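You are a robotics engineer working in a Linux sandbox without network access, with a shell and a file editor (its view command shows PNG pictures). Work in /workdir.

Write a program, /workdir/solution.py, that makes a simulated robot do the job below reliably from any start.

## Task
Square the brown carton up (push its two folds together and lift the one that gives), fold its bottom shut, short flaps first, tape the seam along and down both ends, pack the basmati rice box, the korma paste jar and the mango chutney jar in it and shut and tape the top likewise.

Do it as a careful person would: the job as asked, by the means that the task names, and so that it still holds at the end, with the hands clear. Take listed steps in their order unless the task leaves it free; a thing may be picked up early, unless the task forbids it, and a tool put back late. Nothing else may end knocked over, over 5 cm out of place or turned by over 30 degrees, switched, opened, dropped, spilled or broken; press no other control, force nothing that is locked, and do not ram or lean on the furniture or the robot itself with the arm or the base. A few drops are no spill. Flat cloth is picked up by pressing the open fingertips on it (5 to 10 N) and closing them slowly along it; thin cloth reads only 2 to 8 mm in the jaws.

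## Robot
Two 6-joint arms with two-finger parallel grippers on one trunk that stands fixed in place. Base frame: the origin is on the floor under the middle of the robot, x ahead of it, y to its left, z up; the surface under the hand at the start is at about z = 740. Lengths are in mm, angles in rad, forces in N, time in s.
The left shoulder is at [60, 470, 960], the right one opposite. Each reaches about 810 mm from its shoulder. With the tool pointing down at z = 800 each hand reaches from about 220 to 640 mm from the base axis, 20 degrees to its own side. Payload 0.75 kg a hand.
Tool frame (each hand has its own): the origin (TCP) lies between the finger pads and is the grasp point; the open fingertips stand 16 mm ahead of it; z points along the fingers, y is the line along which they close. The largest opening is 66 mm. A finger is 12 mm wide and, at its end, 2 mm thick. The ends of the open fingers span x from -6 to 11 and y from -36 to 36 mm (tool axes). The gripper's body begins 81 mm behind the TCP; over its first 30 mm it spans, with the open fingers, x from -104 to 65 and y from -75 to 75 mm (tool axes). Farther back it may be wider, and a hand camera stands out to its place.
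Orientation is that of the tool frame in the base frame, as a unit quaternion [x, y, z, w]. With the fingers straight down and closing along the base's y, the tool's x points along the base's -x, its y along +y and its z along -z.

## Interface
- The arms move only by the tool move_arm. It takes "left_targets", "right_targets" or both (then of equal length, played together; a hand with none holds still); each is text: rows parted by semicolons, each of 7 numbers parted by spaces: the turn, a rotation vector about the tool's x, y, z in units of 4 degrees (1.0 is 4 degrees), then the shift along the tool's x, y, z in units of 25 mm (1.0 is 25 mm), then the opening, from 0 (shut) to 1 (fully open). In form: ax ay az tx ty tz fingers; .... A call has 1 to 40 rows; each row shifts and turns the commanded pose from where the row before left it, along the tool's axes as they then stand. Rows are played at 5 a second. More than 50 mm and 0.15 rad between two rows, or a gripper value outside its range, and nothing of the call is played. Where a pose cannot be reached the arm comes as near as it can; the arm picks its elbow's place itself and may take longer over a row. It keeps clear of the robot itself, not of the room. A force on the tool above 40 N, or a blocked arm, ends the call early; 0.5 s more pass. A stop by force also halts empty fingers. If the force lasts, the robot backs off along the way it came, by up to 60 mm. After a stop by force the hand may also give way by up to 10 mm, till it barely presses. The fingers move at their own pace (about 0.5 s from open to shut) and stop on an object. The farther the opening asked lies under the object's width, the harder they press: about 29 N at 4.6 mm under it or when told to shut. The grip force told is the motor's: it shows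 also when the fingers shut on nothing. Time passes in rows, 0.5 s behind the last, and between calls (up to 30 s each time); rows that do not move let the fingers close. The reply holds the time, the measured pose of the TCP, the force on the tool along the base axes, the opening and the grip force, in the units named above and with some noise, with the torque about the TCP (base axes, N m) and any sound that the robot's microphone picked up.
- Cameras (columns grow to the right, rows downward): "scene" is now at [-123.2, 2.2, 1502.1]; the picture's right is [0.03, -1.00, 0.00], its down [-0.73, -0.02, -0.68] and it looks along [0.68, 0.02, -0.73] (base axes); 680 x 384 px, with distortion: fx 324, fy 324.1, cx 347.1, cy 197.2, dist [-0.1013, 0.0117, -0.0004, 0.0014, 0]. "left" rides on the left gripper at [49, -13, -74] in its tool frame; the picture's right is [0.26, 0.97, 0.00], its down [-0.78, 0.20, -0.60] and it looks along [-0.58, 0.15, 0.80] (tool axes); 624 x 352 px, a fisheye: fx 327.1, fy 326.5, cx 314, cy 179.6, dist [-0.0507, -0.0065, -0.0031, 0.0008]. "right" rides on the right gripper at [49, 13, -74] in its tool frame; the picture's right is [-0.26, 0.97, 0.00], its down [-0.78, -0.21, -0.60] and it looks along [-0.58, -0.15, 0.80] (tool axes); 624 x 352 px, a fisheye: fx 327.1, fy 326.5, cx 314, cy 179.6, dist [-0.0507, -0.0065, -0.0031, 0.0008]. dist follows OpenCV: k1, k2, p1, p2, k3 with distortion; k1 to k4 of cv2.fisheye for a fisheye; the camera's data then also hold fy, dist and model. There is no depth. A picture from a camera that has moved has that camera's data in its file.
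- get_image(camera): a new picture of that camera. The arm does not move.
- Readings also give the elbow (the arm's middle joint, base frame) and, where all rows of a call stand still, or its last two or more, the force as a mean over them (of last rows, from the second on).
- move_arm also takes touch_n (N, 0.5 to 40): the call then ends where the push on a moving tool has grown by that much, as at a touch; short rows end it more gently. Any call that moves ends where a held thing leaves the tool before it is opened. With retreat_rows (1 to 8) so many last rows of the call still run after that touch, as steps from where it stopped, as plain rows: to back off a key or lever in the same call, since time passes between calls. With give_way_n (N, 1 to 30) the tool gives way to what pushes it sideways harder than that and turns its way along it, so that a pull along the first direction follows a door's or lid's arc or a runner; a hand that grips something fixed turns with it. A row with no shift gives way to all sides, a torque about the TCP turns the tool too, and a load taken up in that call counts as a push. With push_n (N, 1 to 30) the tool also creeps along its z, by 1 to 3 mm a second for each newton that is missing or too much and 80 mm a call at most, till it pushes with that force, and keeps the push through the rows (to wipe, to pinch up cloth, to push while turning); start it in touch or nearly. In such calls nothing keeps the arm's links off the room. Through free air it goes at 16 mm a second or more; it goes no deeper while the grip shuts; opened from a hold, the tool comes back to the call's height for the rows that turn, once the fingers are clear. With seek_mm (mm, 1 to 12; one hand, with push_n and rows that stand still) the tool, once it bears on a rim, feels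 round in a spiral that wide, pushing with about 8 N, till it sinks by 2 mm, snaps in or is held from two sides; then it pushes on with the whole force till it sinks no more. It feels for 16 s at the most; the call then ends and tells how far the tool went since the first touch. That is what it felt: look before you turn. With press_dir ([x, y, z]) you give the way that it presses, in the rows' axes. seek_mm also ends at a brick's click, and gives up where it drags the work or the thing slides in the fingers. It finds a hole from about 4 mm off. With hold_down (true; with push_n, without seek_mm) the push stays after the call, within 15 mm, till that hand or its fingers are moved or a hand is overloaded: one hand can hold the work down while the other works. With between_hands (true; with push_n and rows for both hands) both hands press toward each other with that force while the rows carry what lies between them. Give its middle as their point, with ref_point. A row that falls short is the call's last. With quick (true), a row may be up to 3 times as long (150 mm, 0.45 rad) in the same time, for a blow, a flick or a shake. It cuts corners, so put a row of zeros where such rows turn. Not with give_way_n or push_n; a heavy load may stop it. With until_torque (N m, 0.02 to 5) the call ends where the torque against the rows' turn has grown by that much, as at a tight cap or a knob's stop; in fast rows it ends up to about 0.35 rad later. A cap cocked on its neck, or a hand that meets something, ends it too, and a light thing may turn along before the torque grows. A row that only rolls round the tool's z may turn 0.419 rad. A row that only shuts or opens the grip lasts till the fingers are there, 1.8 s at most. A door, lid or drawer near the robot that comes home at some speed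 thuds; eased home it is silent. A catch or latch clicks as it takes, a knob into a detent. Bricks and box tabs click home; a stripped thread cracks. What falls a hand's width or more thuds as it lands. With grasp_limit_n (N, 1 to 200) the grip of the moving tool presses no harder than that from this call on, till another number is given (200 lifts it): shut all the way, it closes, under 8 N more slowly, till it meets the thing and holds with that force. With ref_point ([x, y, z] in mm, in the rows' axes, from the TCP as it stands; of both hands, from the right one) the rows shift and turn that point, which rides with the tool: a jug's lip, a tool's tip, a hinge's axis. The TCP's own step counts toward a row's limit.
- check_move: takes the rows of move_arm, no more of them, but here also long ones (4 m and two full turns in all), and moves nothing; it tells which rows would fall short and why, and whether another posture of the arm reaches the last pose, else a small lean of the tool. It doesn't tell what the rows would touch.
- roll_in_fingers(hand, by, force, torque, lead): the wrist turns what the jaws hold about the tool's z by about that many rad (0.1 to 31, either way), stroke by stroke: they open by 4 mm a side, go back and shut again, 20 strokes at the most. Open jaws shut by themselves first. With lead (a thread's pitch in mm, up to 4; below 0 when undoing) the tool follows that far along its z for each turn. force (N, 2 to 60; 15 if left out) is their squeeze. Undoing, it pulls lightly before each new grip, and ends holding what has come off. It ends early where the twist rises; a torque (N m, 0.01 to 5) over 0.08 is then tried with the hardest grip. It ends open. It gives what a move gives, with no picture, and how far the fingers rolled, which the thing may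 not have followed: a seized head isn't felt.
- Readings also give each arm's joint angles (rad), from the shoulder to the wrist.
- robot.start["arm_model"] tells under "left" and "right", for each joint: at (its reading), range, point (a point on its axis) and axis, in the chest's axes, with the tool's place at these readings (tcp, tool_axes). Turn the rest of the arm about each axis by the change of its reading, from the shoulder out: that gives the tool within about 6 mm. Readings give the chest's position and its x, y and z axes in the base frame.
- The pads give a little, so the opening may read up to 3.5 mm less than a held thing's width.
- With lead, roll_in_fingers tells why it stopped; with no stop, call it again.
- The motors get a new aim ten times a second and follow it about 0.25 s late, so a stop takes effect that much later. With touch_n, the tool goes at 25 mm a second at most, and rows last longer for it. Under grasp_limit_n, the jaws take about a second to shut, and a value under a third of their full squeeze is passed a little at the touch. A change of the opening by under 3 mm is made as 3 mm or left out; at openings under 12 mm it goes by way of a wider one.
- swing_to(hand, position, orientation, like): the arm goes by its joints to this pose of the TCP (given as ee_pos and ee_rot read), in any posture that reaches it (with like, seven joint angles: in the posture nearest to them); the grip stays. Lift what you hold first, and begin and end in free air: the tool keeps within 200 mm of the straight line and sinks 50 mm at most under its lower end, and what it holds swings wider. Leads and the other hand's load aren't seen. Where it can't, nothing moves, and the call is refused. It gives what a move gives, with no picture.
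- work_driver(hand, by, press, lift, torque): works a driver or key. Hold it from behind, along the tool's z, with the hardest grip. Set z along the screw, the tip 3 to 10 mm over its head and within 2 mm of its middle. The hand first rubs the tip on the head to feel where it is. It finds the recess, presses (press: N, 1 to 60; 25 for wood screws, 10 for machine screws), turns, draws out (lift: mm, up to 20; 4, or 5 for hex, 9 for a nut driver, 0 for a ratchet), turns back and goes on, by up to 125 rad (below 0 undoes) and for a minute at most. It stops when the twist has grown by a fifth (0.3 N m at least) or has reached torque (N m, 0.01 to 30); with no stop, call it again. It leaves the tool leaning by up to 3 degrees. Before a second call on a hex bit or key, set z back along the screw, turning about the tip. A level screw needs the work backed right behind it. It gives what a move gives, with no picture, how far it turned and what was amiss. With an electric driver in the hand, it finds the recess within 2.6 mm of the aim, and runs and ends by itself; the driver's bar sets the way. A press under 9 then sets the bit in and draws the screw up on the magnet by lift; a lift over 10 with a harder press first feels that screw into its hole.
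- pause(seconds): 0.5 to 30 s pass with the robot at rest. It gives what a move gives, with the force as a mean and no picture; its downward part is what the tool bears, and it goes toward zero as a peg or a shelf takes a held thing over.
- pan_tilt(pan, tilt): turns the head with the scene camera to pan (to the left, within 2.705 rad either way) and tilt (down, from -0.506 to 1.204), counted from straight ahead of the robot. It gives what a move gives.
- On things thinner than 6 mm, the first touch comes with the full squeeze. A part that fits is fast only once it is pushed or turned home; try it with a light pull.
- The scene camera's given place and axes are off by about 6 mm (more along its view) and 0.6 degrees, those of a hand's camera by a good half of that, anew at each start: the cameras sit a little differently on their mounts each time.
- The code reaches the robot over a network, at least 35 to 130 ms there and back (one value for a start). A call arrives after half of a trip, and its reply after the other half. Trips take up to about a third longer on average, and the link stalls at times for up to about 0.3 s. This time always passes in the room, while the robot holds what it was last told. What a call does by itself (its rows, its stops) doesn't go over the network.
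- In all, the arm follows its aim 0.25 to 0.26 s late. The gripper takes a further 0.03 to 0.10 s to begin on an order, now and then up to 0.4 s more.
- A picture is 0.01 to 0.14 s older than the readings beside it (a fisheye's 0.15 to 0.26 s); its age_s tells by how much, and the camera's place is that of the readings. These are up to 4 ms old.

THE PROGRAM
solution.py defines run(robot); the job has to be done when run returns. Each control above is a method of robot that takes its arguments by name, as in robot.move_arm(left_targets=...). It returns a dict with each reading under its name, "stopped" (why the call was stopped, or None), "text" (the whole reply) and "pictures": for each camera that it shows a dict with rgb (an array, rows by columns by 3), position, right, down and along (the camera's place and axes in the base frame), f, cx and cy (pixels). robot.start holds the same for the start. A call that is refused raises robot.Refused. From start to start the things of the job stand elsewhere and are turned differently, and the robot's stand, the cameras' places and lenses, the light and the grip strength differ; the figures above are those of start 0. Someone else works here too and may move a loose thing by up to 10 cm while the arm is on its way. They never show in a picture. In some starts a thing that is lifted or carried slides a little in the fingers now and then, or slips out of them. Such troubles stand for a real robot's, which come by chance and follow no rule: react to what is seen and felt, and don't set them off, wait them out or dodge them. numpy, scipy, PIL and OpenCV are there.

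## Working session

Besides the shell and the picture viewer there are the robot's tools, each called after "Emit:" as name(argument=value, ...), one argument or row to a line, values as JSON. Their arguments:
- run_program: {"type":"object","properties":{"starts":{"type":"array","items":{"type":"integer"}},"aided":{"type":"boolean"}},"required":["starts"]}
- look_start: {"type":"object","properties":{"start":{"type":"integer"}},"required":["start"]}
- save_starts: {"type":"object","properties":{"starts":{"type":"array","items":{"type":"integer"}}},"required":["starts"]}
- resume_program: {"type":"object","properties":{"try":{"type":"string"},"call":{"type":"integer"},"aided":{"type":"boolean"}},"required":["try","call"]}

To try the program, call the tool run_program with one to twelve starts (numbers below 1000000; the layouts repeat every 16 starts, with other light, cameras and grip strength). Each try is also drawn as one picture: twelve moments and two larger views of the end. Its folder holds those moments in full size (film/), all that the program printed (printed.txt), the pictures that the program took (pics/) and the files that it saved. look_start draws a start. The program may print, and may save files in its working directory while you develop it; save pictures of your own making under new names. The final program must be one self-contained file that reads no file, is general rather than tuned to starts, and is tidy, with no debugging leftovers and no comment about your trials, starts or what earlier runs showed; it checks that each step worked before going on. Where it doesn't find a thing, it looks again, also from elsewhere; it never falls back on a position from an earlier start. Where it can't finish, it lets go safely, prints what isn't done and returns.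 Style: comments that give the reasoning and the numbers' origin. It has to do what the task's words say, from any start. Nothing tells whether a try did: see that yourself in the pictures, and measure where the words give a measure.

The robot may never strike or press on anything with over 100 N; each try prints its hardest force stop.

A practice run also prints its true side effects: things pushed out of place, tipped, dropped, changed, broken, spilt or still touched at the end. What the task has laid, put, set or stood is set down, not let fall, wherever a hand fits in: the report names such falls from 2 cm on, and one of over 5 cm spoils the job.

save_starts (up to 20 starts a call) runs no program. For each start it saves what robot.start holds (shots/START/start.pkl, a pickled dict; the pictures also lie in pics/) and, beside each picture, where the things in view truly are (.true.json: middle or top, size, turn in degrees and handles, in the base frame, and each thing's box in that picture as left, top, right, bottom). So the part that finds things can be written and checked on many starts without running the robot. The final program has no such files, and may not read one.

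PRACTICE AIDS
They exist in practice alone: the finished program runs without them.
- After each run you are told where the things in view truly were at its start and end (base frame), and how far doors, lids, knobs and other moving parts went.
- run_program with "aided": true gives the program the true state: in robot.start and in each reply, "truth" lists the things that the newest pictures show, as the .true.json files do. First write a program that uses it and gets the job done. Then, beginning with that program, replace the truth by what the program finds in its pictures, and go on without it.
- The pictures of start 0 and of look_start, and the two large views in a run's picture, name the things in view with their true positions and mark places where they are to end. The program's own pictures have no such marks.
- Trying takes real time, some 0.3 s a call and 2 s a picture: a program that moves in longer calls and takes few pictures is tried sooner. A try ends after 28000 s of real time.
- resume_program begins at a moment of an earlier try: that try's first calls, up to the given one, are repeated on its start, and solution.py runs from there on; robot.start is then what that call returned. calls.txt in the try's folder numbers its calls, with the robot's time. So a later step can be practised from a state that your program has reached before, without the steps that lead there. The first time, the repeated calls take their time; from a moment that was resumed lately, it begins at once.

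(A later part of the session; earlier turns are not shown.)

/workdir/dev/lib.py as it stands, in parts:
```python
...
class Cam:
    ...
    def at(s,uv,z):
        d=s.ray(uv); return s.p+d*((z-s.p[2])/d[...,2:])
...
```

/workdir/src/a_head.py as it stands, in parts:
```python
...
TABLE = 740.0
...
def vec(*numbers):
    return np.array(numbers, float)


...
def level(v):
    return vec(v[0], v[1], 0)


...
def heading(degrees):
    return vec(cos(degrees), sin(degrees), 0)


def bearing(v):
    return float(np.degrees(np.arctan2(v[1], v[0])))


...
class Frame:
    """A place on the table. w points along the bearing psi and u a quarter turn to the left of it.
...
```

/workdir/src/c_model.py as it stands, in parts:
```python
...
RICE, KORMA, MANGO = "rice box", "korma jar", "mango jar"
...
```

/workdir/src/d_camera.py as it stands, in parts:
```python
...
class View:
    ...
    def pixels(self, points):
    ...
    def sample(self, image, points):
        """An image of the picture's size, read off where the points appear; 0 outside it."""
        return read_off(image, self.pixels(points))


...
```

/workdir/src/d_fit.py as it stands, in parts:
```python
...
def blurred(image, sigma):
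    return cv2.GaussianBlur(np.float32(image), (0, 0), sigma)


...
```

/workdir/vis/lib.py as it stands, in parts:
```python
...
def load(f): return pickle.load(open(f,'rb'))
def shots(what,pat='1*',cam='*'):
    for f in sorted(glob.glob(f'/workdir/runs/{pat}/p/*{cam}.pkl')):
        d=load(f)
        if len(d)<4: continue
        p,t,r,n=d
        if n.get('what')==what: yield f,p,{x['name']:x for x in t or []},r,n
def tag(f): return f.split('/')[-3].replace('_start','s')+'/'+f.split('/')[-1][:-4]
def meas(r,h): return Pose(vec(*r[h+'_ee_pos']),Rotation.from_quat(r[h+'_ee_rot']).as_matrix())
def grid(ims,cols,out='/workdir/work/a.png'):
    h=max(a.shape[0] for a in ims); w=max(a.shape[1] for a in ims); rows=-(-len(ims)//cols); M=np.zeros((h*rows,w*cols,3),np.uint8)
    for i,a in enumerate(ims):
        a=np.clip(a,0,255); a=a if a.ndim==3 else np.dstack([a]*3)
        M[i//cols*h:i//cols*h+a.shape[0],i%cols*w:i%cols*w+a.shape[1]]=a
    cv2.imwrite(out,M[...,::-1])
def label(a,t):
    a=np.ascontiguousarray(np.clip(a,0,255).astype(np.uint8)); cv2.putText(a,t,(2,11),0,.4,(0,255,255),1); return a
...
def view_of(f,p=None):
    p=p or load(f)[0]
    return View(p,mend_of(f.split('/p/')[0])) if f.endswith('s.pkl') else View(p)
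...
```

```bash
cd /workdir && cat dev/over.py vis/lib.py vis/ev.py work/ed.py; cat st sl; ls runs | tail -30
```

```text
# ---------------- development overlay ----------------
import os, pickle, sys, traceback, time
np.set_printoptions(precision=1, suppress=True, linewidth=220)
TRUTH = {}; FRESH = set(); N = [0]
def _short(n): return n.replace('brown carton ', '')
_call = Arms.call
def call(self, control, **k):
    N[0] += 1
    try: r = _call(self, control, **k)
    except Setback:
        N[0] -= 1; raise
    if control in ('get_image', 'move_arm') and r.get('truth'): FRESH.clear()
    for t in r.get('truth', []):
        TRUTH[_short(t['name'])] = t
        if control in ('get_image', 'move_arm'): FRESH.add(_short(t['name']))
    for l in r['text'].split('\n'):
        if not l.startswith(('time', 'left_', 'right_', 'chest', 'head pan', 'taken', 'stops so far', 'left joints allow', 'right joints allow', 'heard: rip')) or 'snap' in l or 'thud' in l: print(f'    >>[{N[0]}]', l[:250])
    if control == 'get_image':
        c = k['camera']; os.makedirs('p', exist_ok=True); p = r['pictures'][c]
        pickle.dump((p, r.get('truth'), {a: v for a, v in self.reply.items() if a not in ('pictures', 'truth')}, dict(NOTE)), open(f'p/{N[0]:03d}{c[0]}.pkl', 'wb'))
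    elif VERBOSE[0] and control in ('move_arm', 'swing_to'):
        hs = [h for h in HANDS if h + '_targets' in k or k.get('hand') == h]
        print(f'  [{N[0]}]', *[f'{h[0]} {self.measured(h).p.round().astype(int)} e{(self.measured(h).p - self.aim[h].p).round().astype(int)} F{self.force(h).round().astype(int)} w{self.width(h)} |' for h in hs], brief() if control == 'move_arm' else '')
        if VERBOSE[0] > 1: NOTE['what'] = 'film'; self.call('get_image', camera='scene')
    return r
Arms.call = call
VERBOSE = [0]; NOTE = {}
WALLS = ('left', 'right', 'front', 'back')
def angles(all=False):
    return ' '.join(''.join(w[0] for w in k.split()) + f"={TRUTH[k]['now']:.0f}" for k in sorted(FRESH) if 'now' in TRUTH[k] and 1.5 < abs(TRUTH[k]['now']) and (k == "left wall" or not 88 < TRUTH[k]["now"] < 92) and k not in ('back wall', 'right wall'))
def brief():
    try: c = true_carton(TRUTH, FRESH, JOB[0].carton)
    except Exception: c = None
    return (f"({c.frame.c[0]:.0f},{c.frame.c[1]:.0f}) {wrap(c.frame.psi):.0f} t{NOTE['tilt']:.0f} " if c else '') + angles()
def true_carton(T, fresh, guess=None):
    sh = next((f(T[k]['now']) for k, f in (('left wall', lambda a: a), ('right wall', lambda a: a), ('back wall', lambda a: 180 - a)) if k in fresh and 'now' in T[k]), T['left wall']['now'] if 'left wall' in T else guess.shear if guess else 90)
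    d = vec(-sin(sh), -cos(sh), 0)
    mid = {'front': -76.75 * d, 'back': 76.75 * d, 'left': 111.75 * Y, 'right': -111.75 * Y}
    if sh < 60:
        o = -75 * d; n = vec(-cos(sh), sin(sh), 0); e = 3.5 * X
        mid = {'front': o, 'back': -o - e, 'left': 110 * Y - e, 'right': -110 * Y}
    A, B = [], []
    for s in WALLS:
        k = 'brown carton' if s == 'front' else s + ' wall'
        if k in fresh: A.append(mid[s]); B.append(T[k]['centre'])
        for end, z in (('bottom', -1), ('top', 1)):
            k = f'{s} {end} flap'
            if k in fresh: A.append(mid[s] + z * Z * (51 if s in ('front', 'back') else 47)); B.append(T[k]['pivot'])
    if 'brown carton' in fresh and 'inside' in fresh:
        C = vec(*T['brown carton']['centre']); y = heading(T['brown carton']['yaw']); y = y * np.sign(y @ (guess.frame.u if guess else Y))
        A += [mid['front'] + vec(-76.5, 0, -45), mid['front'] + 100 * Y]; B += [T['inside']['top'], C + 100 * y]
    if len(A) < 3: return None
    A, B = np.array(A), np.array(B, float); R = Rotation.align_vectors(B - B.mean(0), A - A.mean(0))[0].as_matrix(); c = B.mean(0) - R @ A.mean(0)
    st = max(((LYING, -R[2, 0]), (ON_SIDE, R[2, 0]), (UPRIGHT, R[2, 2]), (BOTTOM_UP, -R[2, 2]), ('end', abs(R[2, 1]))), key=lambda x: x[1])
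    if st[0] == LYING: c = c + R @ mid['front']
    flaps = tuple(T[k]['now'] if k in T else (guess.flaps[i] if guess else 0) for i, k in enumerate(f'{s} {e} flap' for e in ('bottom', 'top') for s in WALLS))
    out = Carton(st[0], Frame(c, bearing(R[:, 1]) - 90), sh, flaps); NOTE['tilt'] = np.degrees(np.arccos(min(1, st[1]))); NOTE['z'] = c[2]
    return out
def tell(c): return f'{c.stance} {c.frame.c[:2]} psi {wrap(c.frame.psi):.1f} sh {c.shear:.0f} flaps {np.round(c.flaps).astype(int)}'
TNAME = {RICE: 'basmati rice box', KORMA: 'korma paste jar', MANGO: 'mango chutney jar'}
def true_gun(T):
    g = T['red tape gun']; return Frame(g['centre'], g['yaw'])
def true_roller(T, axes):
    g = T['red tape gun']; C = vec(*g['centre']); e = unit(C - g['handles'][0]); up = -(axes @ turn(Y, -GUN_LEAN))[:, 2]
    gz = unit(up - e * (e @ up)); gx = turn(gz, -10.36) @ e
    return C + 138 * gx - 55 * np.cross(gz, gx)
class TruthEyes:
    def __init__(s, arms): s.arms = arms
    def pic(s, cam, what, **k): NOTE.clear(); NOTE.update(what=what, **k); return s.arms.call('get_image', camera=cam)
    def calibrate(s):
        a = s.arms; a.call('pan_tilt', pan=-0.04, tilt=0.88)
        for l, r in (((340, 70, 870), (340, -190, 870)), ((430, 190, 860), (450, -400, 860))):
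            g = {'left': fingers_at('left', vec(*l), Y, 20, 90), 'right': fingers_at('right', vec(*r), -Y, 20, -90)}
            a.swing({h: p.shifted(60 * Z) for h, p in g.items()}); a.glide(g, rest=2); s.pic('scene', 'calib')
        for h in HANDS: a.put_at(h, HOME[h])
    def flat_carton(s): return s.carton(Carton(LYING, LYING_AT, 2, (0,) * 8))
    def carton(s, guess):
        s.pic('scene', 'carton', guess=(guess.stance, guess.frame.c, guess.frame.psi, guess.shear, guess.flaps)); c = true_carton(TRUTH, FRESH, guess); n = N[0]
        for cam in ('right', 'left'):
            if c is None or (guess.shear < 80 and not FRESH & {'left wall', 'right wall', 'back wall'}):
                had = set(FRESH); s.pic(cam, 'extra'); FRESH.update(had); c = true_carton(TRUTH, FRESH, guess)
        if c is not None: pickle.dump((c.stance, c.frame.c, c.frame.psi, c.shear, c.flaps, NOTE['tilt'], NOTE['z']), open(f'p/{n:03d}.true', 'wb'))
        if c is None: print('   no carton in truth', FRESH); return guess
        print(f'   [{N[0]}]', tell(c), f"tilt {NOTE['tilt']:.0f} z {NOTE['z']:.0f}", '' if c.stance == guess.stance else 'WRONG STANCE')
        if c.stance != guess.stance: raise GiveUp('stance')
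        return c
    def goods(s):
        s.pic('scene', 'goods'); return {n: Good(level(TRUTH[t]['centre']), TRUTH[t]['yaw']) for n, t in TNAME.items() if t in TRUTH}
    def good_under_hand(s, name, good):
        s.pic('left', 'good', name=name, guess=(good.p, good.yaw)); t = TRUTH[TNAME[name]]; print('    ', name, t['centre'], t['yaw'], t.get('tilt'), 'was', good.p[:2])
        return Good(level(t['centre']), t['yaw'])
    def room(s, name, goods):
        star = TRUTH['gold star']['centre'] if 'gold star' in TRUTH else (395, 245, 0); print('   star', star if 'gold star' in TRUTH else None)
        D = [(g.p + a * heading(g.yaw), 27) for n, g in goods.items() if n != name for a in ((-30, 0, 30) if n == RICE else (0,))] + [(level(star), 30)]
        D += [(level(star) + vec(-65 + i * 62, 61 + 31 * i + j * 62, 0), 15) for i in range(2) for j in range(3)] + [(level(star) + vec(90 + 20 * i, 25 + j * 20, 0), 22) for j in range(8) for i in range(3)] + [(level(star) + vec(235, 150 + j * 40, 0), 30) for j in range(7)]
        return lambda P: np.minimum(np.min([np.linalg.norm(P - c, axis=1) - r for c, r in D], 0), P[:, 0] - (star[0] - 215) + 10)
    def gun(s):
        s.pic('scene', 'gun')
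        if 'red tape gun' not in FRESH:
            s.arms.put_at('right', Pose(vec(400, -500, 1020), DOWN)); s.pic('right', 'gun')
        return true_gun(TRUTH)
    def gun_under_hand(s, gun):
        g = handle_in(View(s.pic('right', 'gun hover', guess=(gun.c, gun.psi))['pictures']['right']), gun)
        print('   handle', None if g is None else (gun.local(g.at(-17, -47, 0)), round(g.psi - gun.psi, 1)))
        return g or gun
    def tape_on(s, carton):
        a, f = s.arms, carton.frame; pose = within_reach('right', Pose(f.at(-205, -15, HINGE[carton.stance] + 60), turn(Z, f.psi + 90) @ DOWN, 1))
        a.swing({'right': pose}); a.glide({'right': pose}, rest=1); s.pic('right', 'far end', guess=(carton.stance, f.c, f.psi)); a.put_at('right', HOME['right'])
    def roller(s, guess):
        s.pic('scene', 'roller', guess=guess); m = s.arms.measured('right')
        if 'red tape gun' not in FRESH: print('   gun not in truth'); return guess
        r = m.axes.T @ (true_roller(TRUTH, m.axes) - m.p); print(f'   [{N[0]}] roller', turn(Y, GUN_LEAN) @ r, JOB[0].carton.frame.local(m.p + m.axes @ r)); return r
if EYES == "truth": Eyes = TruthEyes
import warnings; warnings.simplefilter("ignore")
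JOB = []
def save(job, i):
    os.makedirs('state', exist_ok=True); a = job.arms
    st = dict(job={k: v for k, v in vars(job).items() if k not in ('arms', 'eyes')}, aim=a.aim, eyes={k: v for k, v in vars(job.eyes).items() if k != 'arms'}, i=i, T=TRUTH, reply={k: v for k, v in a.reply.items() if k != 'pictures'})
    import io
    class P(pickle.Pickler):
        def reducer_override(s, o):
            if type(o).__name__ in ('Pose', 'Carton', 'Good'): return dict, ({'_t': type(o).__name__, 'a': tuple(o)},)
            if type(o).__name__ == 'Frame': return dict, ({'_t': 'Frame', 'a': (o.c, o.psi)},)
            return NotImplemented
    P(open(f'state/{N[0]}.pkl', 'wb')).dump(st)
def revive(o):
    if isinstance(o, dict): return globals()[o['_t']](*map(revive, o['a'])) if '_t' in o else {k: revive(v) for k, v in o.items()}
    if type(o) in (list, tuple): return type(o)(map(revive, o))
    return o
def run(robot):
    old = sys.stdout; sys.stdout = open('log.txt', 'w', buffering=1)
    try:
        job = Job(robot); JOB.append(job); first = 0
        if RESUME:
            st = revive(pickle.load(open(f'/workdir/runs/{RESUME[0]}/state/{RESUME[1]}.pkl', 'rb')))
            vars(job).update(st['job']); job.arms.aim = st['aim']; vars(job.eyes).update(st['eyes']); first = st['i']; TRUTH.update(st['T']); N[0] = RESUME[1]; job.arms.reply = st['reply']
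        for i in range(first, min(LAST + 1, len(Job.STEPS))):
            save(job, i); VERBOSE[0] = LOUD.get(i, 1); print(f'== {i} {Job.STEPS[i]} @{N[0]} t={job.arms.reply["time"]:.0f} real {time.time() - T0:.0f}')
            getattr(job, Job.STEPS[i])()
        save(job, i + 1); print('== done @', N[0], f'real {time.time() - T0:.0f}')
    except Exception:
        print(''.join(traceback.format_exc().splitlines(True)[-14:]).replace('~', '').replace('^', ''))
        try: NOTE['what'] = 'film'; job.arms.call('get_image', camera='scene')
        except Exception: pass
    sys.stdout = old
T0 = time.time()
import glob,pickle,sys,os,time
for f in sorted(glob.glob('/workdir/src/[a-d]*.py')): exec(compile(open(f).read(),f,'exec'))
np.set_printoptions(precision=1,suppress=True,linewidth=200)
def load(f): return pickle.load(open(f,'rb'))
def shots(what,pat='1*',cam='*'):
    for f in sorted(glob.glob(f'/workdir/runs/{pat}/p/*{cam}.pkl')):
        d=load(f)
        if len(d)<4: continue
        p,t,r,n=d
        if n.get('what')==what: yield f,p,{x['name']:x for x in t or []},r,n
def tag(f): return f.split('/')[-3].replace('_start','s')+'/'+f.split('/')[-1][:-4]
def meas(r,h): return Pose(vec(*r[h+'_ee_pos']),Rotation.from_quat(r[h+'_ee_rot']).as_matrix())
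def grid(ims,cols,out='/workdir/work/a.png'):
    h=max(a.shape[0] for a in ims); w=max(a.shape[1] for a in ims); rows=-(-len(ims)//cols); M=np.zeros((h*rows,w*cols,3),np.uint8)
    for i,a in enumerate(ims):
        a=np.clip(a,0,255); a=a if a.ndim==3 else np.dstack([a]*3)
        M[i//cols*h:i//cols*h+a.shape[0],i%cols*w:i%cols*w+a.shape[1]]=a
    cv2.imwrite(out,M[...,::-1])
def label(a,t):
    a=np.ascontiguousarray(np.clip(a,0,255).astype(np.uint8)); cv2.putText(a,t,(2,11),0,.4,(0,255,255),1); return a
def first_truth(run,name):
    for f in sorted(glob.glob(f'{run}/p/*.pkl')):
        for x in load(f)[1] or []:
            if x['name']==name: return x
from functools import lru_cache
@lru_cache(None)
def mend_of(run,loud=False):
    fs=sorted(glob.glob(f'{run}/p/*s.pkl')); D=[load(f) for f in fs[:4]]
    cal=[d for d in D if len(d)>3 and d[3].get('what')=='calib']
    if not cal:
        src=open(f'{run}/solution.py').read().split('RESUME=(')
        return mend_of('/workdir/runs/'+src[1].split("'")[1]) if len(src)>1 else None
    empty=View(next(d for d in D if d[3].get('what')!='calib')[0]); pairs=[]
    for p,t,r,n in cal:
        for h in HANDS:
            q=fingertip_in(View(p),empty,meas(r,h))
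            if q: pairs.append(q)
    M=camera_mend(empty,pairs)
    if loud: print(run[-12:],len(pairs),*[a-b for a,b in pairs],np.degrees(Rotation.from_matrix(M).as_rotvec()))
    return M
def view_of(f,p=None):
    p=p or load(f)[0]
    return View(p,mend_of(f.split('/p/')[0])) if f.endswith('s.pkl') else View(p)
def draw(v,c,img=None,col=(0,255,0),k=3):
    P,T,W,_=outline(c,v.eye,6); f=c.frame; px=v.pixels(f.c+P[:,:1]*f.u+P[:,1:2]*f.w+P[:,2:]*Z)
    if img is None: img=cv2.resize(np.uint8(v.rgb),None,fx=k,fy=k,interpolation=cv2.INTER_CUBIC)
    for x,y in np.int32((px+.5)*k): cv2.circle(img,(x,y),1,col,-1)
    return img,px.mean(0)*k
def crop(img,c,w=400,h=330): return cv2.getRectSubPix(img,(w,h),(float(c[0]),float(c[1])))
exec(open('/workdir/vis/lib.py').read())
pat=sys.argv[1]; rows=[]; bad=[]; t0=time.time()
for f,p,T,r,n in shots('carton',pat,'s'):
    tf=f[:-5]+'.true'
    if not os.path.exists(tf): continue
    st,c,psi,sh,fl,tilt,z=load(tf); g=n['guess']
    if st!=g[0] or tilt>3: continue
    v=view_of(f,p); e=Edges(v); guess=Carton(g[0],Frame(g[1],g[2]),g[3],tuple(g[4]))
    far=not guess.frame.near(Frame(c,psi),40,12)
    shears={LYING:(2,2) if g[3]<5 else (2,55),BOTTOM_UP:(20,60) if g[3]<70 else (80,100)}.get(st,(90,90))
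    sc,o=search(e,guess,*((190,32) if far else (45,12)),shears)
    d=(*(o.frame.c-c)[:2],wrap(o.frame.psi-psi),o.shear-sh); rows.append((f,st,sc,d,far,sh))
    bad.append((f,v,o))
pickle.dump(rows,open('/tmp/rows.pkl','wb')); print(len(rows),'pictures',(time.time()-t0)/len(rows),'s each')
runs=sorted({r[0].split('/p/')[0] for r in rows}); ims=[]; R=[]
for run in runs:
    rr=[(i,r) for i,r in enumerate(rows) if r[0].startswith(run+'/')]; D=np.array([r[3] for _,r in rr]); m=np.median(D,0); print(run[-11:],len(rr),'median',m,end=' | ')
    for i,r in rr:
        e=np.array(r[3])-m*(1,1,0,0); R.append((r[1],r[2],*e))
        if norm(e[:2])>7 or abs(e[2])>2.5 or abs(e[3])>4:
            print(f'{tag(r[0])[-4:]} {r[1][:3]}{r[5]:.0f} sc{r[2]:.0f} {e}',end='; '); ims.append(label(crop(*draw(*bad[i][1:])),tag(r[0])))
    print()
for st in (LYING,BOTTOM_UP,ON_SIDE,UPRIGHT):
    A=np.array([r[1:] for r in R if r[0]==st])
    if len(A): print(st,len(A),'score',np.percentile(A[:,0],(0,5,50)),'bias',np.median(A[:,1:],0),'mad',np.median(abs(A[:,1:]),0))
if ims: grid(ims[:12],4)
"""helpers to replace methods in the sources"""
import re
def swap(path, first, nxt, new):
    s = open(path).read()
    a = s.index(first); b = s.index(nxt, a + 1) if nxt else len(s)
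    open(path, 'w').write(s[:a] + new + s[b:])
def sub(path, old, new, n=1):
    s = open(path).read(); assert s.count(old) >= 1 and (n == 0 or s.count(old) == n), (s.count(old), old)
    open(path, 'w').write(s.replace(old, new))
A, B, C, D, J = ('/workdir/src/' + f for f in ('a_head.py', 'b_arms.py', 'c_model.py', 'd_camera.py', 'e_job.py'))
E_ = '/workdir/src/d_eyes.py'; O = '/workdir/dev/over.py'
#!/bin/bash
# st [run] : last step and failure of each start
n=${1:-$(ls /workdir/runs | sort | tail -1 | cut -c1-3)}
for d in $(ls -d /workdir/runs/${n}_* | sort -V); do echo "## $(basename $d) $(grep '^== ' $d/log.txt | tail -1)"; grep 'Setback\|GiveUp\|Error\|MOVED\|thud\|^!!' $d/log.txt | grep -v raise| cut -c1-150; done
#!/bin/bash
# sl start step [laststep] [run]: log of these steps
n=${4:-$(ls /workdir/runs | sort | tail -1 | cut -c1-3)}
awk -v a=$2 -v b=${3:-$2} '/^== [0-9]/{f=($2>=a&&$2<=b)} f' /workdir/runs/${n}_start$1/log.txt | grep -v '^  File\|^Trace\|^ *$\|^    [a-z]' | sed 's/\[ \+/[/g; s/  \+/ /g; s/ lw=90//; s/ t0//; s/ w0.0//g' | cut -c1-${W:-165}
105_start8
106_start8
107_start1
107_start10
107_start11
107_start12
107_start13
107_start14
107_start5
107_start7
107_start8
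107_start9
108_start11
108_start12
108_start13
108_start8
108_start9
109_start10
109_start11
109_start12
109_start13
109_start15
110_start16
110_start17
110_start20
110_start22
110_start23
110_start26
110_start28
110_start31
```

```bash
cd /workdir && ls shots | head -30; cat > vis/t2.py <<'E'
exec(open('/workdir/vis/lib.py').read())
from collections import Counter
c=Counter()
for f in sorted(glob.glob('/workdir/runs/*/p/*.pkl')):
    if int(f.split('/')[3][:3])<99: continue
    d=load(f)
    if len(d)>3: c[d[3].get('what'),f[-5]]+=1
print(c)
ims=[]
seen=set()
for f,p,T,r,n in shots('goods','1*','s'):
    run=f.split('/p/')[0]
    if run in seen: continue
    seen.add(run); ims.append(label(p['rgb'][20:330,60:620],tag(f)))
print(len(ims)); grid(ims[-9:],3)
E
python3 vis/t2.py
```

```text
0
1
10
11
12
13
14
15
2
3
4
5
6
7
8
9
Counter({('carton', 's'): 424, ('extra', 'r'): 161, ('goods', 's'): 148, ('good', 'l'): 110, ('extra', 'l'): 95, ('calib', 's'): 84, ('film', 's'): 43, ('roller', 's'): 40, ('carton', 'r'): 11, ('gun', 's'): 8, ('film', 'r'): 7, ('gun hover', 'r'): 5, ('gun', 'r'): 4, ('far end', 'r'): 4})
43
```

View /workdir/work/a.png

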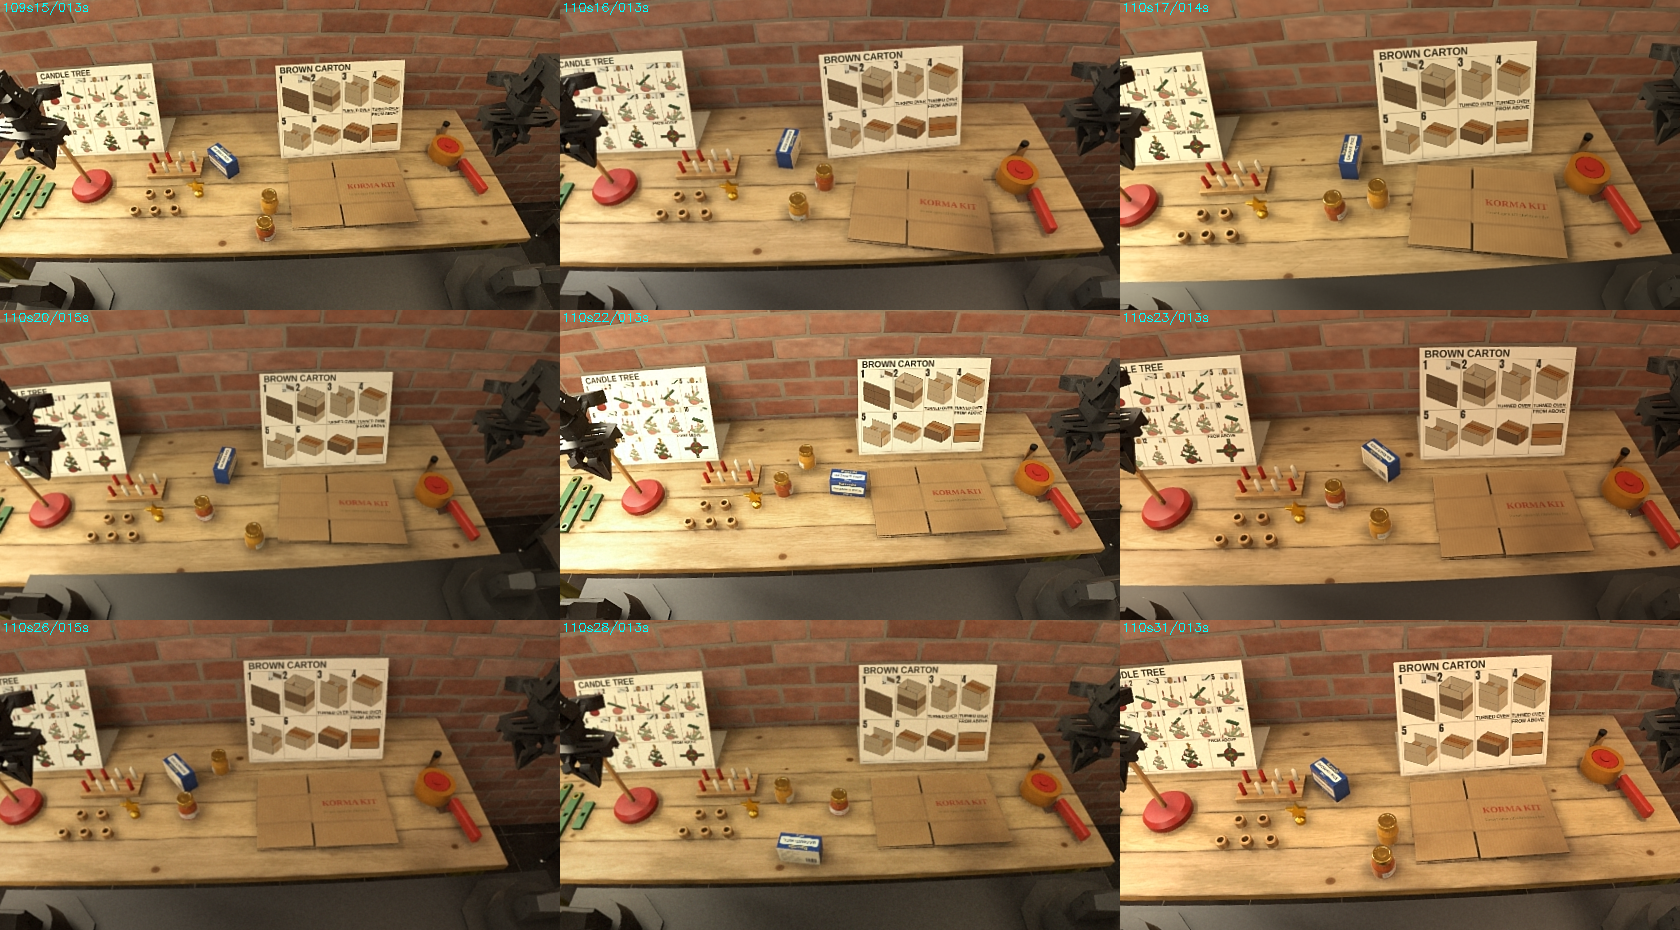

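```bash
cd /workdir && cat > vis/t2.py <<'E'
exec(open('/workdir/vis/lib.py').read())
TN={RICE: 'basmati rice box', KORMA: 'korma paste jar', MANGO: 'mango chutney jar'}
ims=[];seen=set()
S=list(shots('goods','1*','s'))
for name in (KORMA,MANGO,RICE):
  for f,p,T,r,n in S[::11][:12]:
    v=view_of(f,p)
    if TN[name] not in T: ims.append(np.zeros((4,4,3))); continue
    c=v.pixels(vec(*T[TN[name]]['centre']))
    a=cv2.resize(cv2.getRectSubPix(p['rgb'],(56 ,56),tuple(map(float,c))),None,fx=2.5,fy=2.5,interpolation=cv2.INTER_CUBIC)
    ims.append(label(a,tag(f)))
grid(ims,12)
print(T[TN[KORMA]],T[TN[MANGO]],T[TN[RICE]])
ims=[label(cv2.resize(p['rgb'],None,fx=.66,fy=.66,interpolation=cv2.INTER_AREA),tag(f)+n['name']) for f,p,T,r,n in list(shots('good','1*','l'))[::9]]
grid(ims[:12],4,'/workdir/work/b.png')
E
python3 vis/t2.py
```

```text
{'name': 'korma paste jar', 'centre': [442.0, 210.0, 773.0], 'size': [54.0, 54.0, 66.0], 'yaw': 114.0, 'tilt': 0, 'foot_top_z': [740.0, 806.0]} {'name': 'mango chutney jar', 'centre': [273.0, 185.0, 773.0], 'size': [54.0, 54.0, 66.0], 'yaw': 20.0, 'tilt': 0, 'foot_top_z': [740.0, 806.0]} {'name': 'basmati rice box', 'centre': [548.0, 122.0, 773.0], 'size': [105.0, 46.0, 66.0], 'yaw': -7.0, 'tilt': 0, 'foot_top_z': [740.0, 806.0]}
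```

View /workdir/work/a.png

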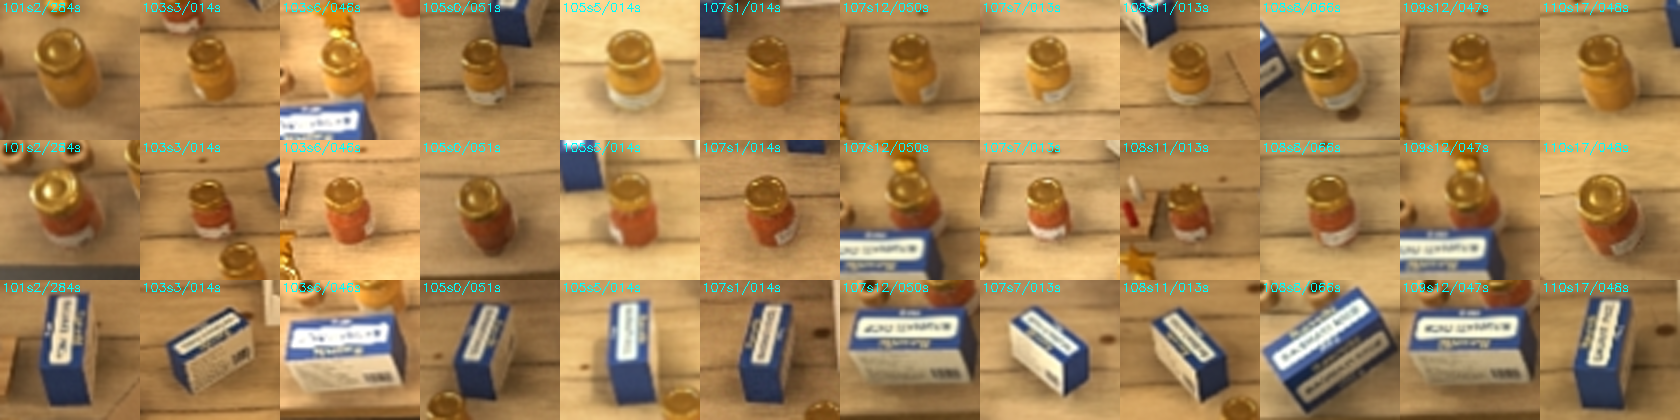

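View /workdir/work/b.png

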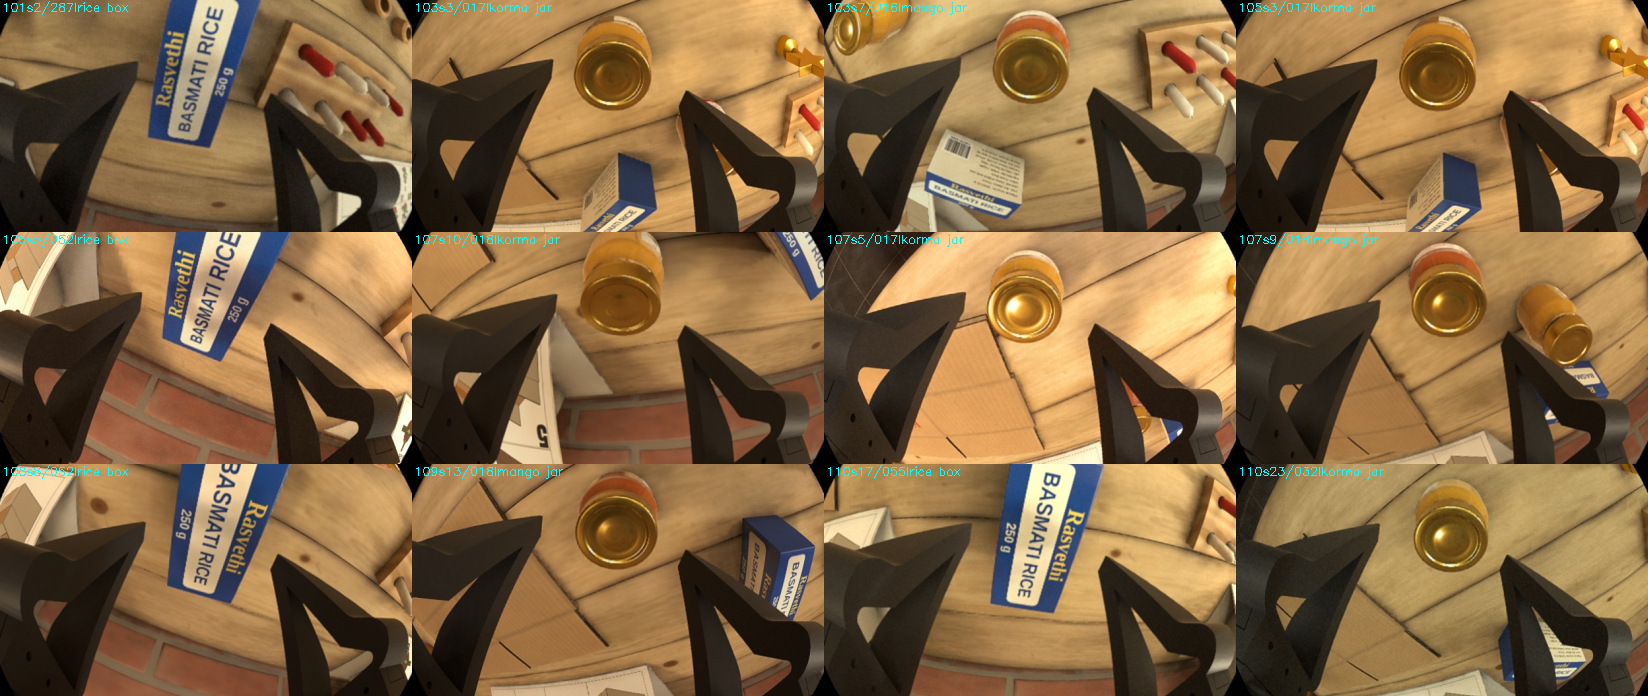

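```bash
cd /workdir && cat > vis/t2.py <<'E'
exec(open('/workdir/vis/lib.py').read())
np.set_printoptions(precision=2)
TN={RICE: 'basmati rice box', KORMA: 'korma paste jar', MANGO: 'mango chutney jar'}
S=list(shots('goods','1*','s')); R={}; ims=[]
x,y=np.mgrid[320:560:10,0:400:10]; tp=np.stack([x,y,0*x+TABLE],-1).reshape(-1,3)
for i,(f,p,T,r,n) in enumerate(S):
    v=view_of(f,p); L=np.log(blurred(v.rgb,.6)+10); F=np.dstack([L[...,0]-L[...,1],L[...,1]-L[...,2],L[...,1]])
    ref=np.median(v.sample(F,tp),0); R.setdefault('ref',[]).append(ref); F=F-ref
    def add(k,P): R.setdefault(k,[]).append(np.median(v.sample(F,np.array(P)),0))
    for nm in (KORMA,MANGO):
        if TN[nm] in T:
            c=level(T[TN[nm]]['centre']); d=bearing(v.eye-c)
            add('lid',[c+15*heading(a)+806*Z for a in range(0,360,30)]); add(nm,[c+26*heading(d+a)+z*Z for a in (-40,-20,0,20,40) for z in (770,776,782)])
    if TN[RICE] in T:
        g=Frame(T[TN[RICE]]['centre'],T[TN[RICE]]['yaw']); add('rice',[g.at(u,w,806) for u in (-17,17) for w in range(-45,46,10)])
    if 'gold star' in T: add('star',[vec(*T['gold star']['centre'])+vec(a,b,0) for a in (-6,0,6) for b in (-6,0,6)])
    if 'red tape gun' in T and T['red tape gun']['centre'][2]<800:
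        g=Frame(T['red tape gun']['centre'],T['red tape gun']['yaw']); add('handle',[g.at(-17,w,784) for w in range(-140,-40,10)]); add('hub',[g.at(10,38,797)+20*heading(a) for a in range(0,360,30)]); add('roll',[g.at(10,38,794)+46*heading(a) for a in range(0,360,30)])
    if i%25==3: ims+=[label(128+150*(F[...,0]+F[...,1])[60:320,60:620],tag(f)),label(128+200*F[...,0][60:320,60:620],'a'),label(128+200*F[...,1][60:320,60:620],'b')]
for k,a in R.items(): print(k,len(a),*np.percentile(a,(2,15,50,85,98),axis=0).T)
grid(ims[:12],3)
E
python3 vis/t2.py
```

```text
ref 148 [0.17 0.2  0.24 0.26 0.28] [0.37 0.41 0.45 0.47 0.51] [4.81 4.95 5.02 5.22 5.35]
lid 296 [0.04 0.1  0.14 0.17 0.2 ] [0.31 0.42 0.49 0.54 0.59] [-0.62 -0.53 -0.44 -0.26 -0.1 ]
korma jar 148 [0.13 0.16 0.17 0.19 0.21] [0.39 0.49 0.53 0.58 0.63] [-0.57 -0.43 -0.32 -0.24 -0.17]
mango jar 148 [0.23 0.36 0.43 0.46 0.49] [0.   0.13 0.22 0.28 0.31] [-0.9  -0.81 -0.74 -0.64 -0.54]
rice 148 [-0.4  -0.34 -0.28 -0.19 -0.16] [-0.77 -0.7  -0.6  -0.45 -0.41] [-0.7  -0.65 -0.48 -0.29 -0.11]
star 105 [0.2  0.2  0.22 0.23 0.24] [1.04 1.12 1.18 1.27 1.32] [-0.33 -0.31 -0.27 -0.21 -0.14]
handle 137 [0.42 0.76 0.87 0.92 0.94] [-0.16 -0.12 -0.05  0.01  0.03] [-1.08 -1.01 -0.92 -0.77 -0.48]
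hub 137 [0.95 0.97 0.98 0.99 1.  ] [-0.08 -0.07 -0.05 -0.02  0.  ] [-1.16 -1.11 -1.06 -0.98 -0.87]
roll 137 [0.27 0.29 0.3  0.31 0.31] [0.45 0.49 0.55 0.63 0.69] [-0.52 -0.46 -0.41 -0.33 -0.24]
```

View /workdir/work/a.png

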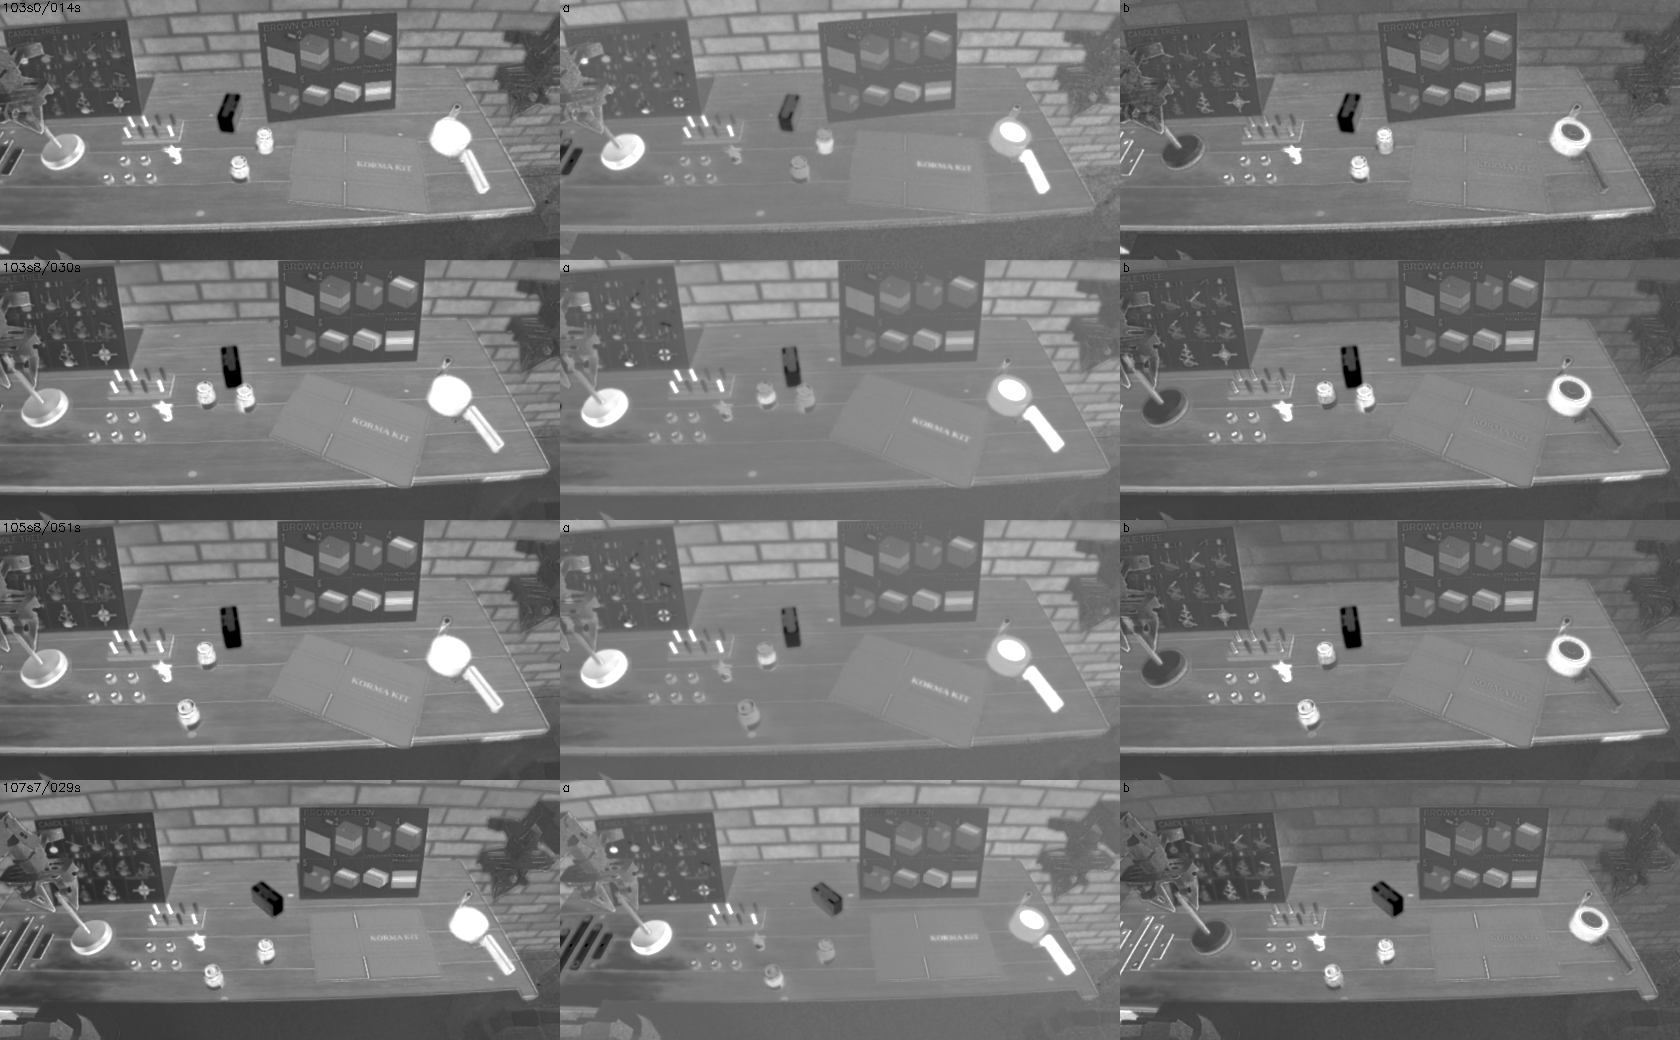

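```bash
cd /workdir && grep -h '\] roller' runs/{099,1}*/log.txt | sed 's/  */ /g' | awk '{printf "%s%s", $0, (NR%2?" || ":"\n")}' | cut -c1-200; cat > vis/t2.py <<'E'
exec(open('/workdir/vis/lib.py').read())
ims=[]
S=list(shots('roller','110*','s'))
for f,p,T,r,n in S[:10]:
    v=view_of(f,p); c=v.pixels(meas(r,'right').p+vec(0,0,-60))
    ims.append(label(cv2.resize(cv2.getRectSubPix(p['rgb'],(165,165),tuple(map(float,c))),None,fx=2,fy=2,interpolation=cv2.INTER_CUBIC),tag(f)))
grid(ims,5)
ims=[label(cv2.resize(p['rgb'],None,fx=.66,fy=.66,interpolation=cv2.INTER_AREA),tag(f)) for w in ('far end','gun hover') for f,p,T,r,n in list(shots(w,'1*','r'))[:4]]
grid(ims[:8],4,'/workdir/work/b.png')
E
python3 vis/t2.py
```

```text
 [183] roller [178.3 41. 8.8] [-165.7 -0.3 908. ] ||  [184] roller [178.3 41. 8.8] [-165.7 -0.3 908. ]
 [186] roller [177.6 37.9 11.4] [-153.2 1.5 853. ] ||  [200] roller [184.1 44.1 2.8] [ 33.8 -1.2 935. ]
 [206] roller [205.7 44.4 -12. ] [110.3 -19.5 939.7] ||  [208] roller [205.2 42.8 -11.8] [138.1 -0.1 914.2]
 [383] roller [178.6 37.3 12.6] [-166.2 0.6 835.4] ||  [384] roller [178.6 37.3 12.6] [-166.2 0.6 835.4]
 [386] roller [177.8 36.3 16.2] [-154.9 7.1 797.4] ||  [401] roller [183.3 39.2 5.4] [ 19.4 -10. 861.2]
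 [407] roller [205.4 41.1 -8.7] [107.9 -24.3 861.6] ||  [409] roller [204.7 41.5 -9.3] [138.2 1.4 841.4]
 [148] roller [208.7 32.7 11.3] [-159.5 2. 878.7] ||  [150] roller [209.8 29.8 11.5] [-164.7 5.5 908.5]
 [152] roller [208.8 32.4 11.3] [-165.4 -0.5 904.6] ||  [154] roller [209.4 31.3 10.4] [-150.3 -6.5 858. ]
 [168] roller [202.1 37.5 16.5] [ 21.8 2.6 935. ] ||  [174] roller [178.2 38.8 23. ] [148.6 2.1 954.3]
 [176] roller [176.6 41.5 25.7] [142.6 0.1 906.6] ||  [172] roller [165.6 44.3 24.1] [-169.4 14.1 920.8]
 [174] roller [165.3 44.4 22.7] [-162.6 0. 896.7] ||  [176] roller [165.8 44.6 22.5] [-163.5 0.8 908.5]
 [178] roller [164.6 43.5 24.1] [-153.5 0.1 869.1] ||  [193] roller [167.8 50.1 20.6] [ 26.4 3.1 936.7]
 [199] roller [183.2 49. 10. ] [113.2 -19.2 938.6] ||  [201] roller [182.6 49.2 10.1] [139.3 -0.4 912.6]
 [368] roller [166.3 42.7 6.9] [-166.9 -1.6 848.5] ||  [370] roller [167.4 41.6 6.6] [-168.4 0.3 840.2]
 [372] roller [167.3 42. 6.6] [-164. -0. 834.1] ||  [374] roller [166.7 42.8 8.4] [-149.1 1.8 796.7]
 [388] roller [168.4 49.6 6.1] [ 22.7 0.2 861. ] ||  [394] roller [181.6 54.6 -6. ] [114.8 -24.2 854.8]
 [396] roller [182.4 53.1 -4.1] [138. 3.8 841.4] ||  [148] roller [177.8 43.9 20.3] [-165.1 12.2 910.9]
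 [150] roller [177.5 43.5 22.5] [-163.2 2.9 895.7] ||  [152] roller [178.2 43.4 19.9] [-163.3 -2. 906. ]
 [154] roller [177.6 44. 20.1] [-150.3 -1. 870. ] ||  [169] roller [179.4 49.1 17.2] [ 20.2 4.2 935.5]
 [175] roller [186.4 50.3 10.9] [123.5 -11.2 946.5] ||  [177] roller [186.9 50.4 11.5] [135.1 -1.8 912.9]
```

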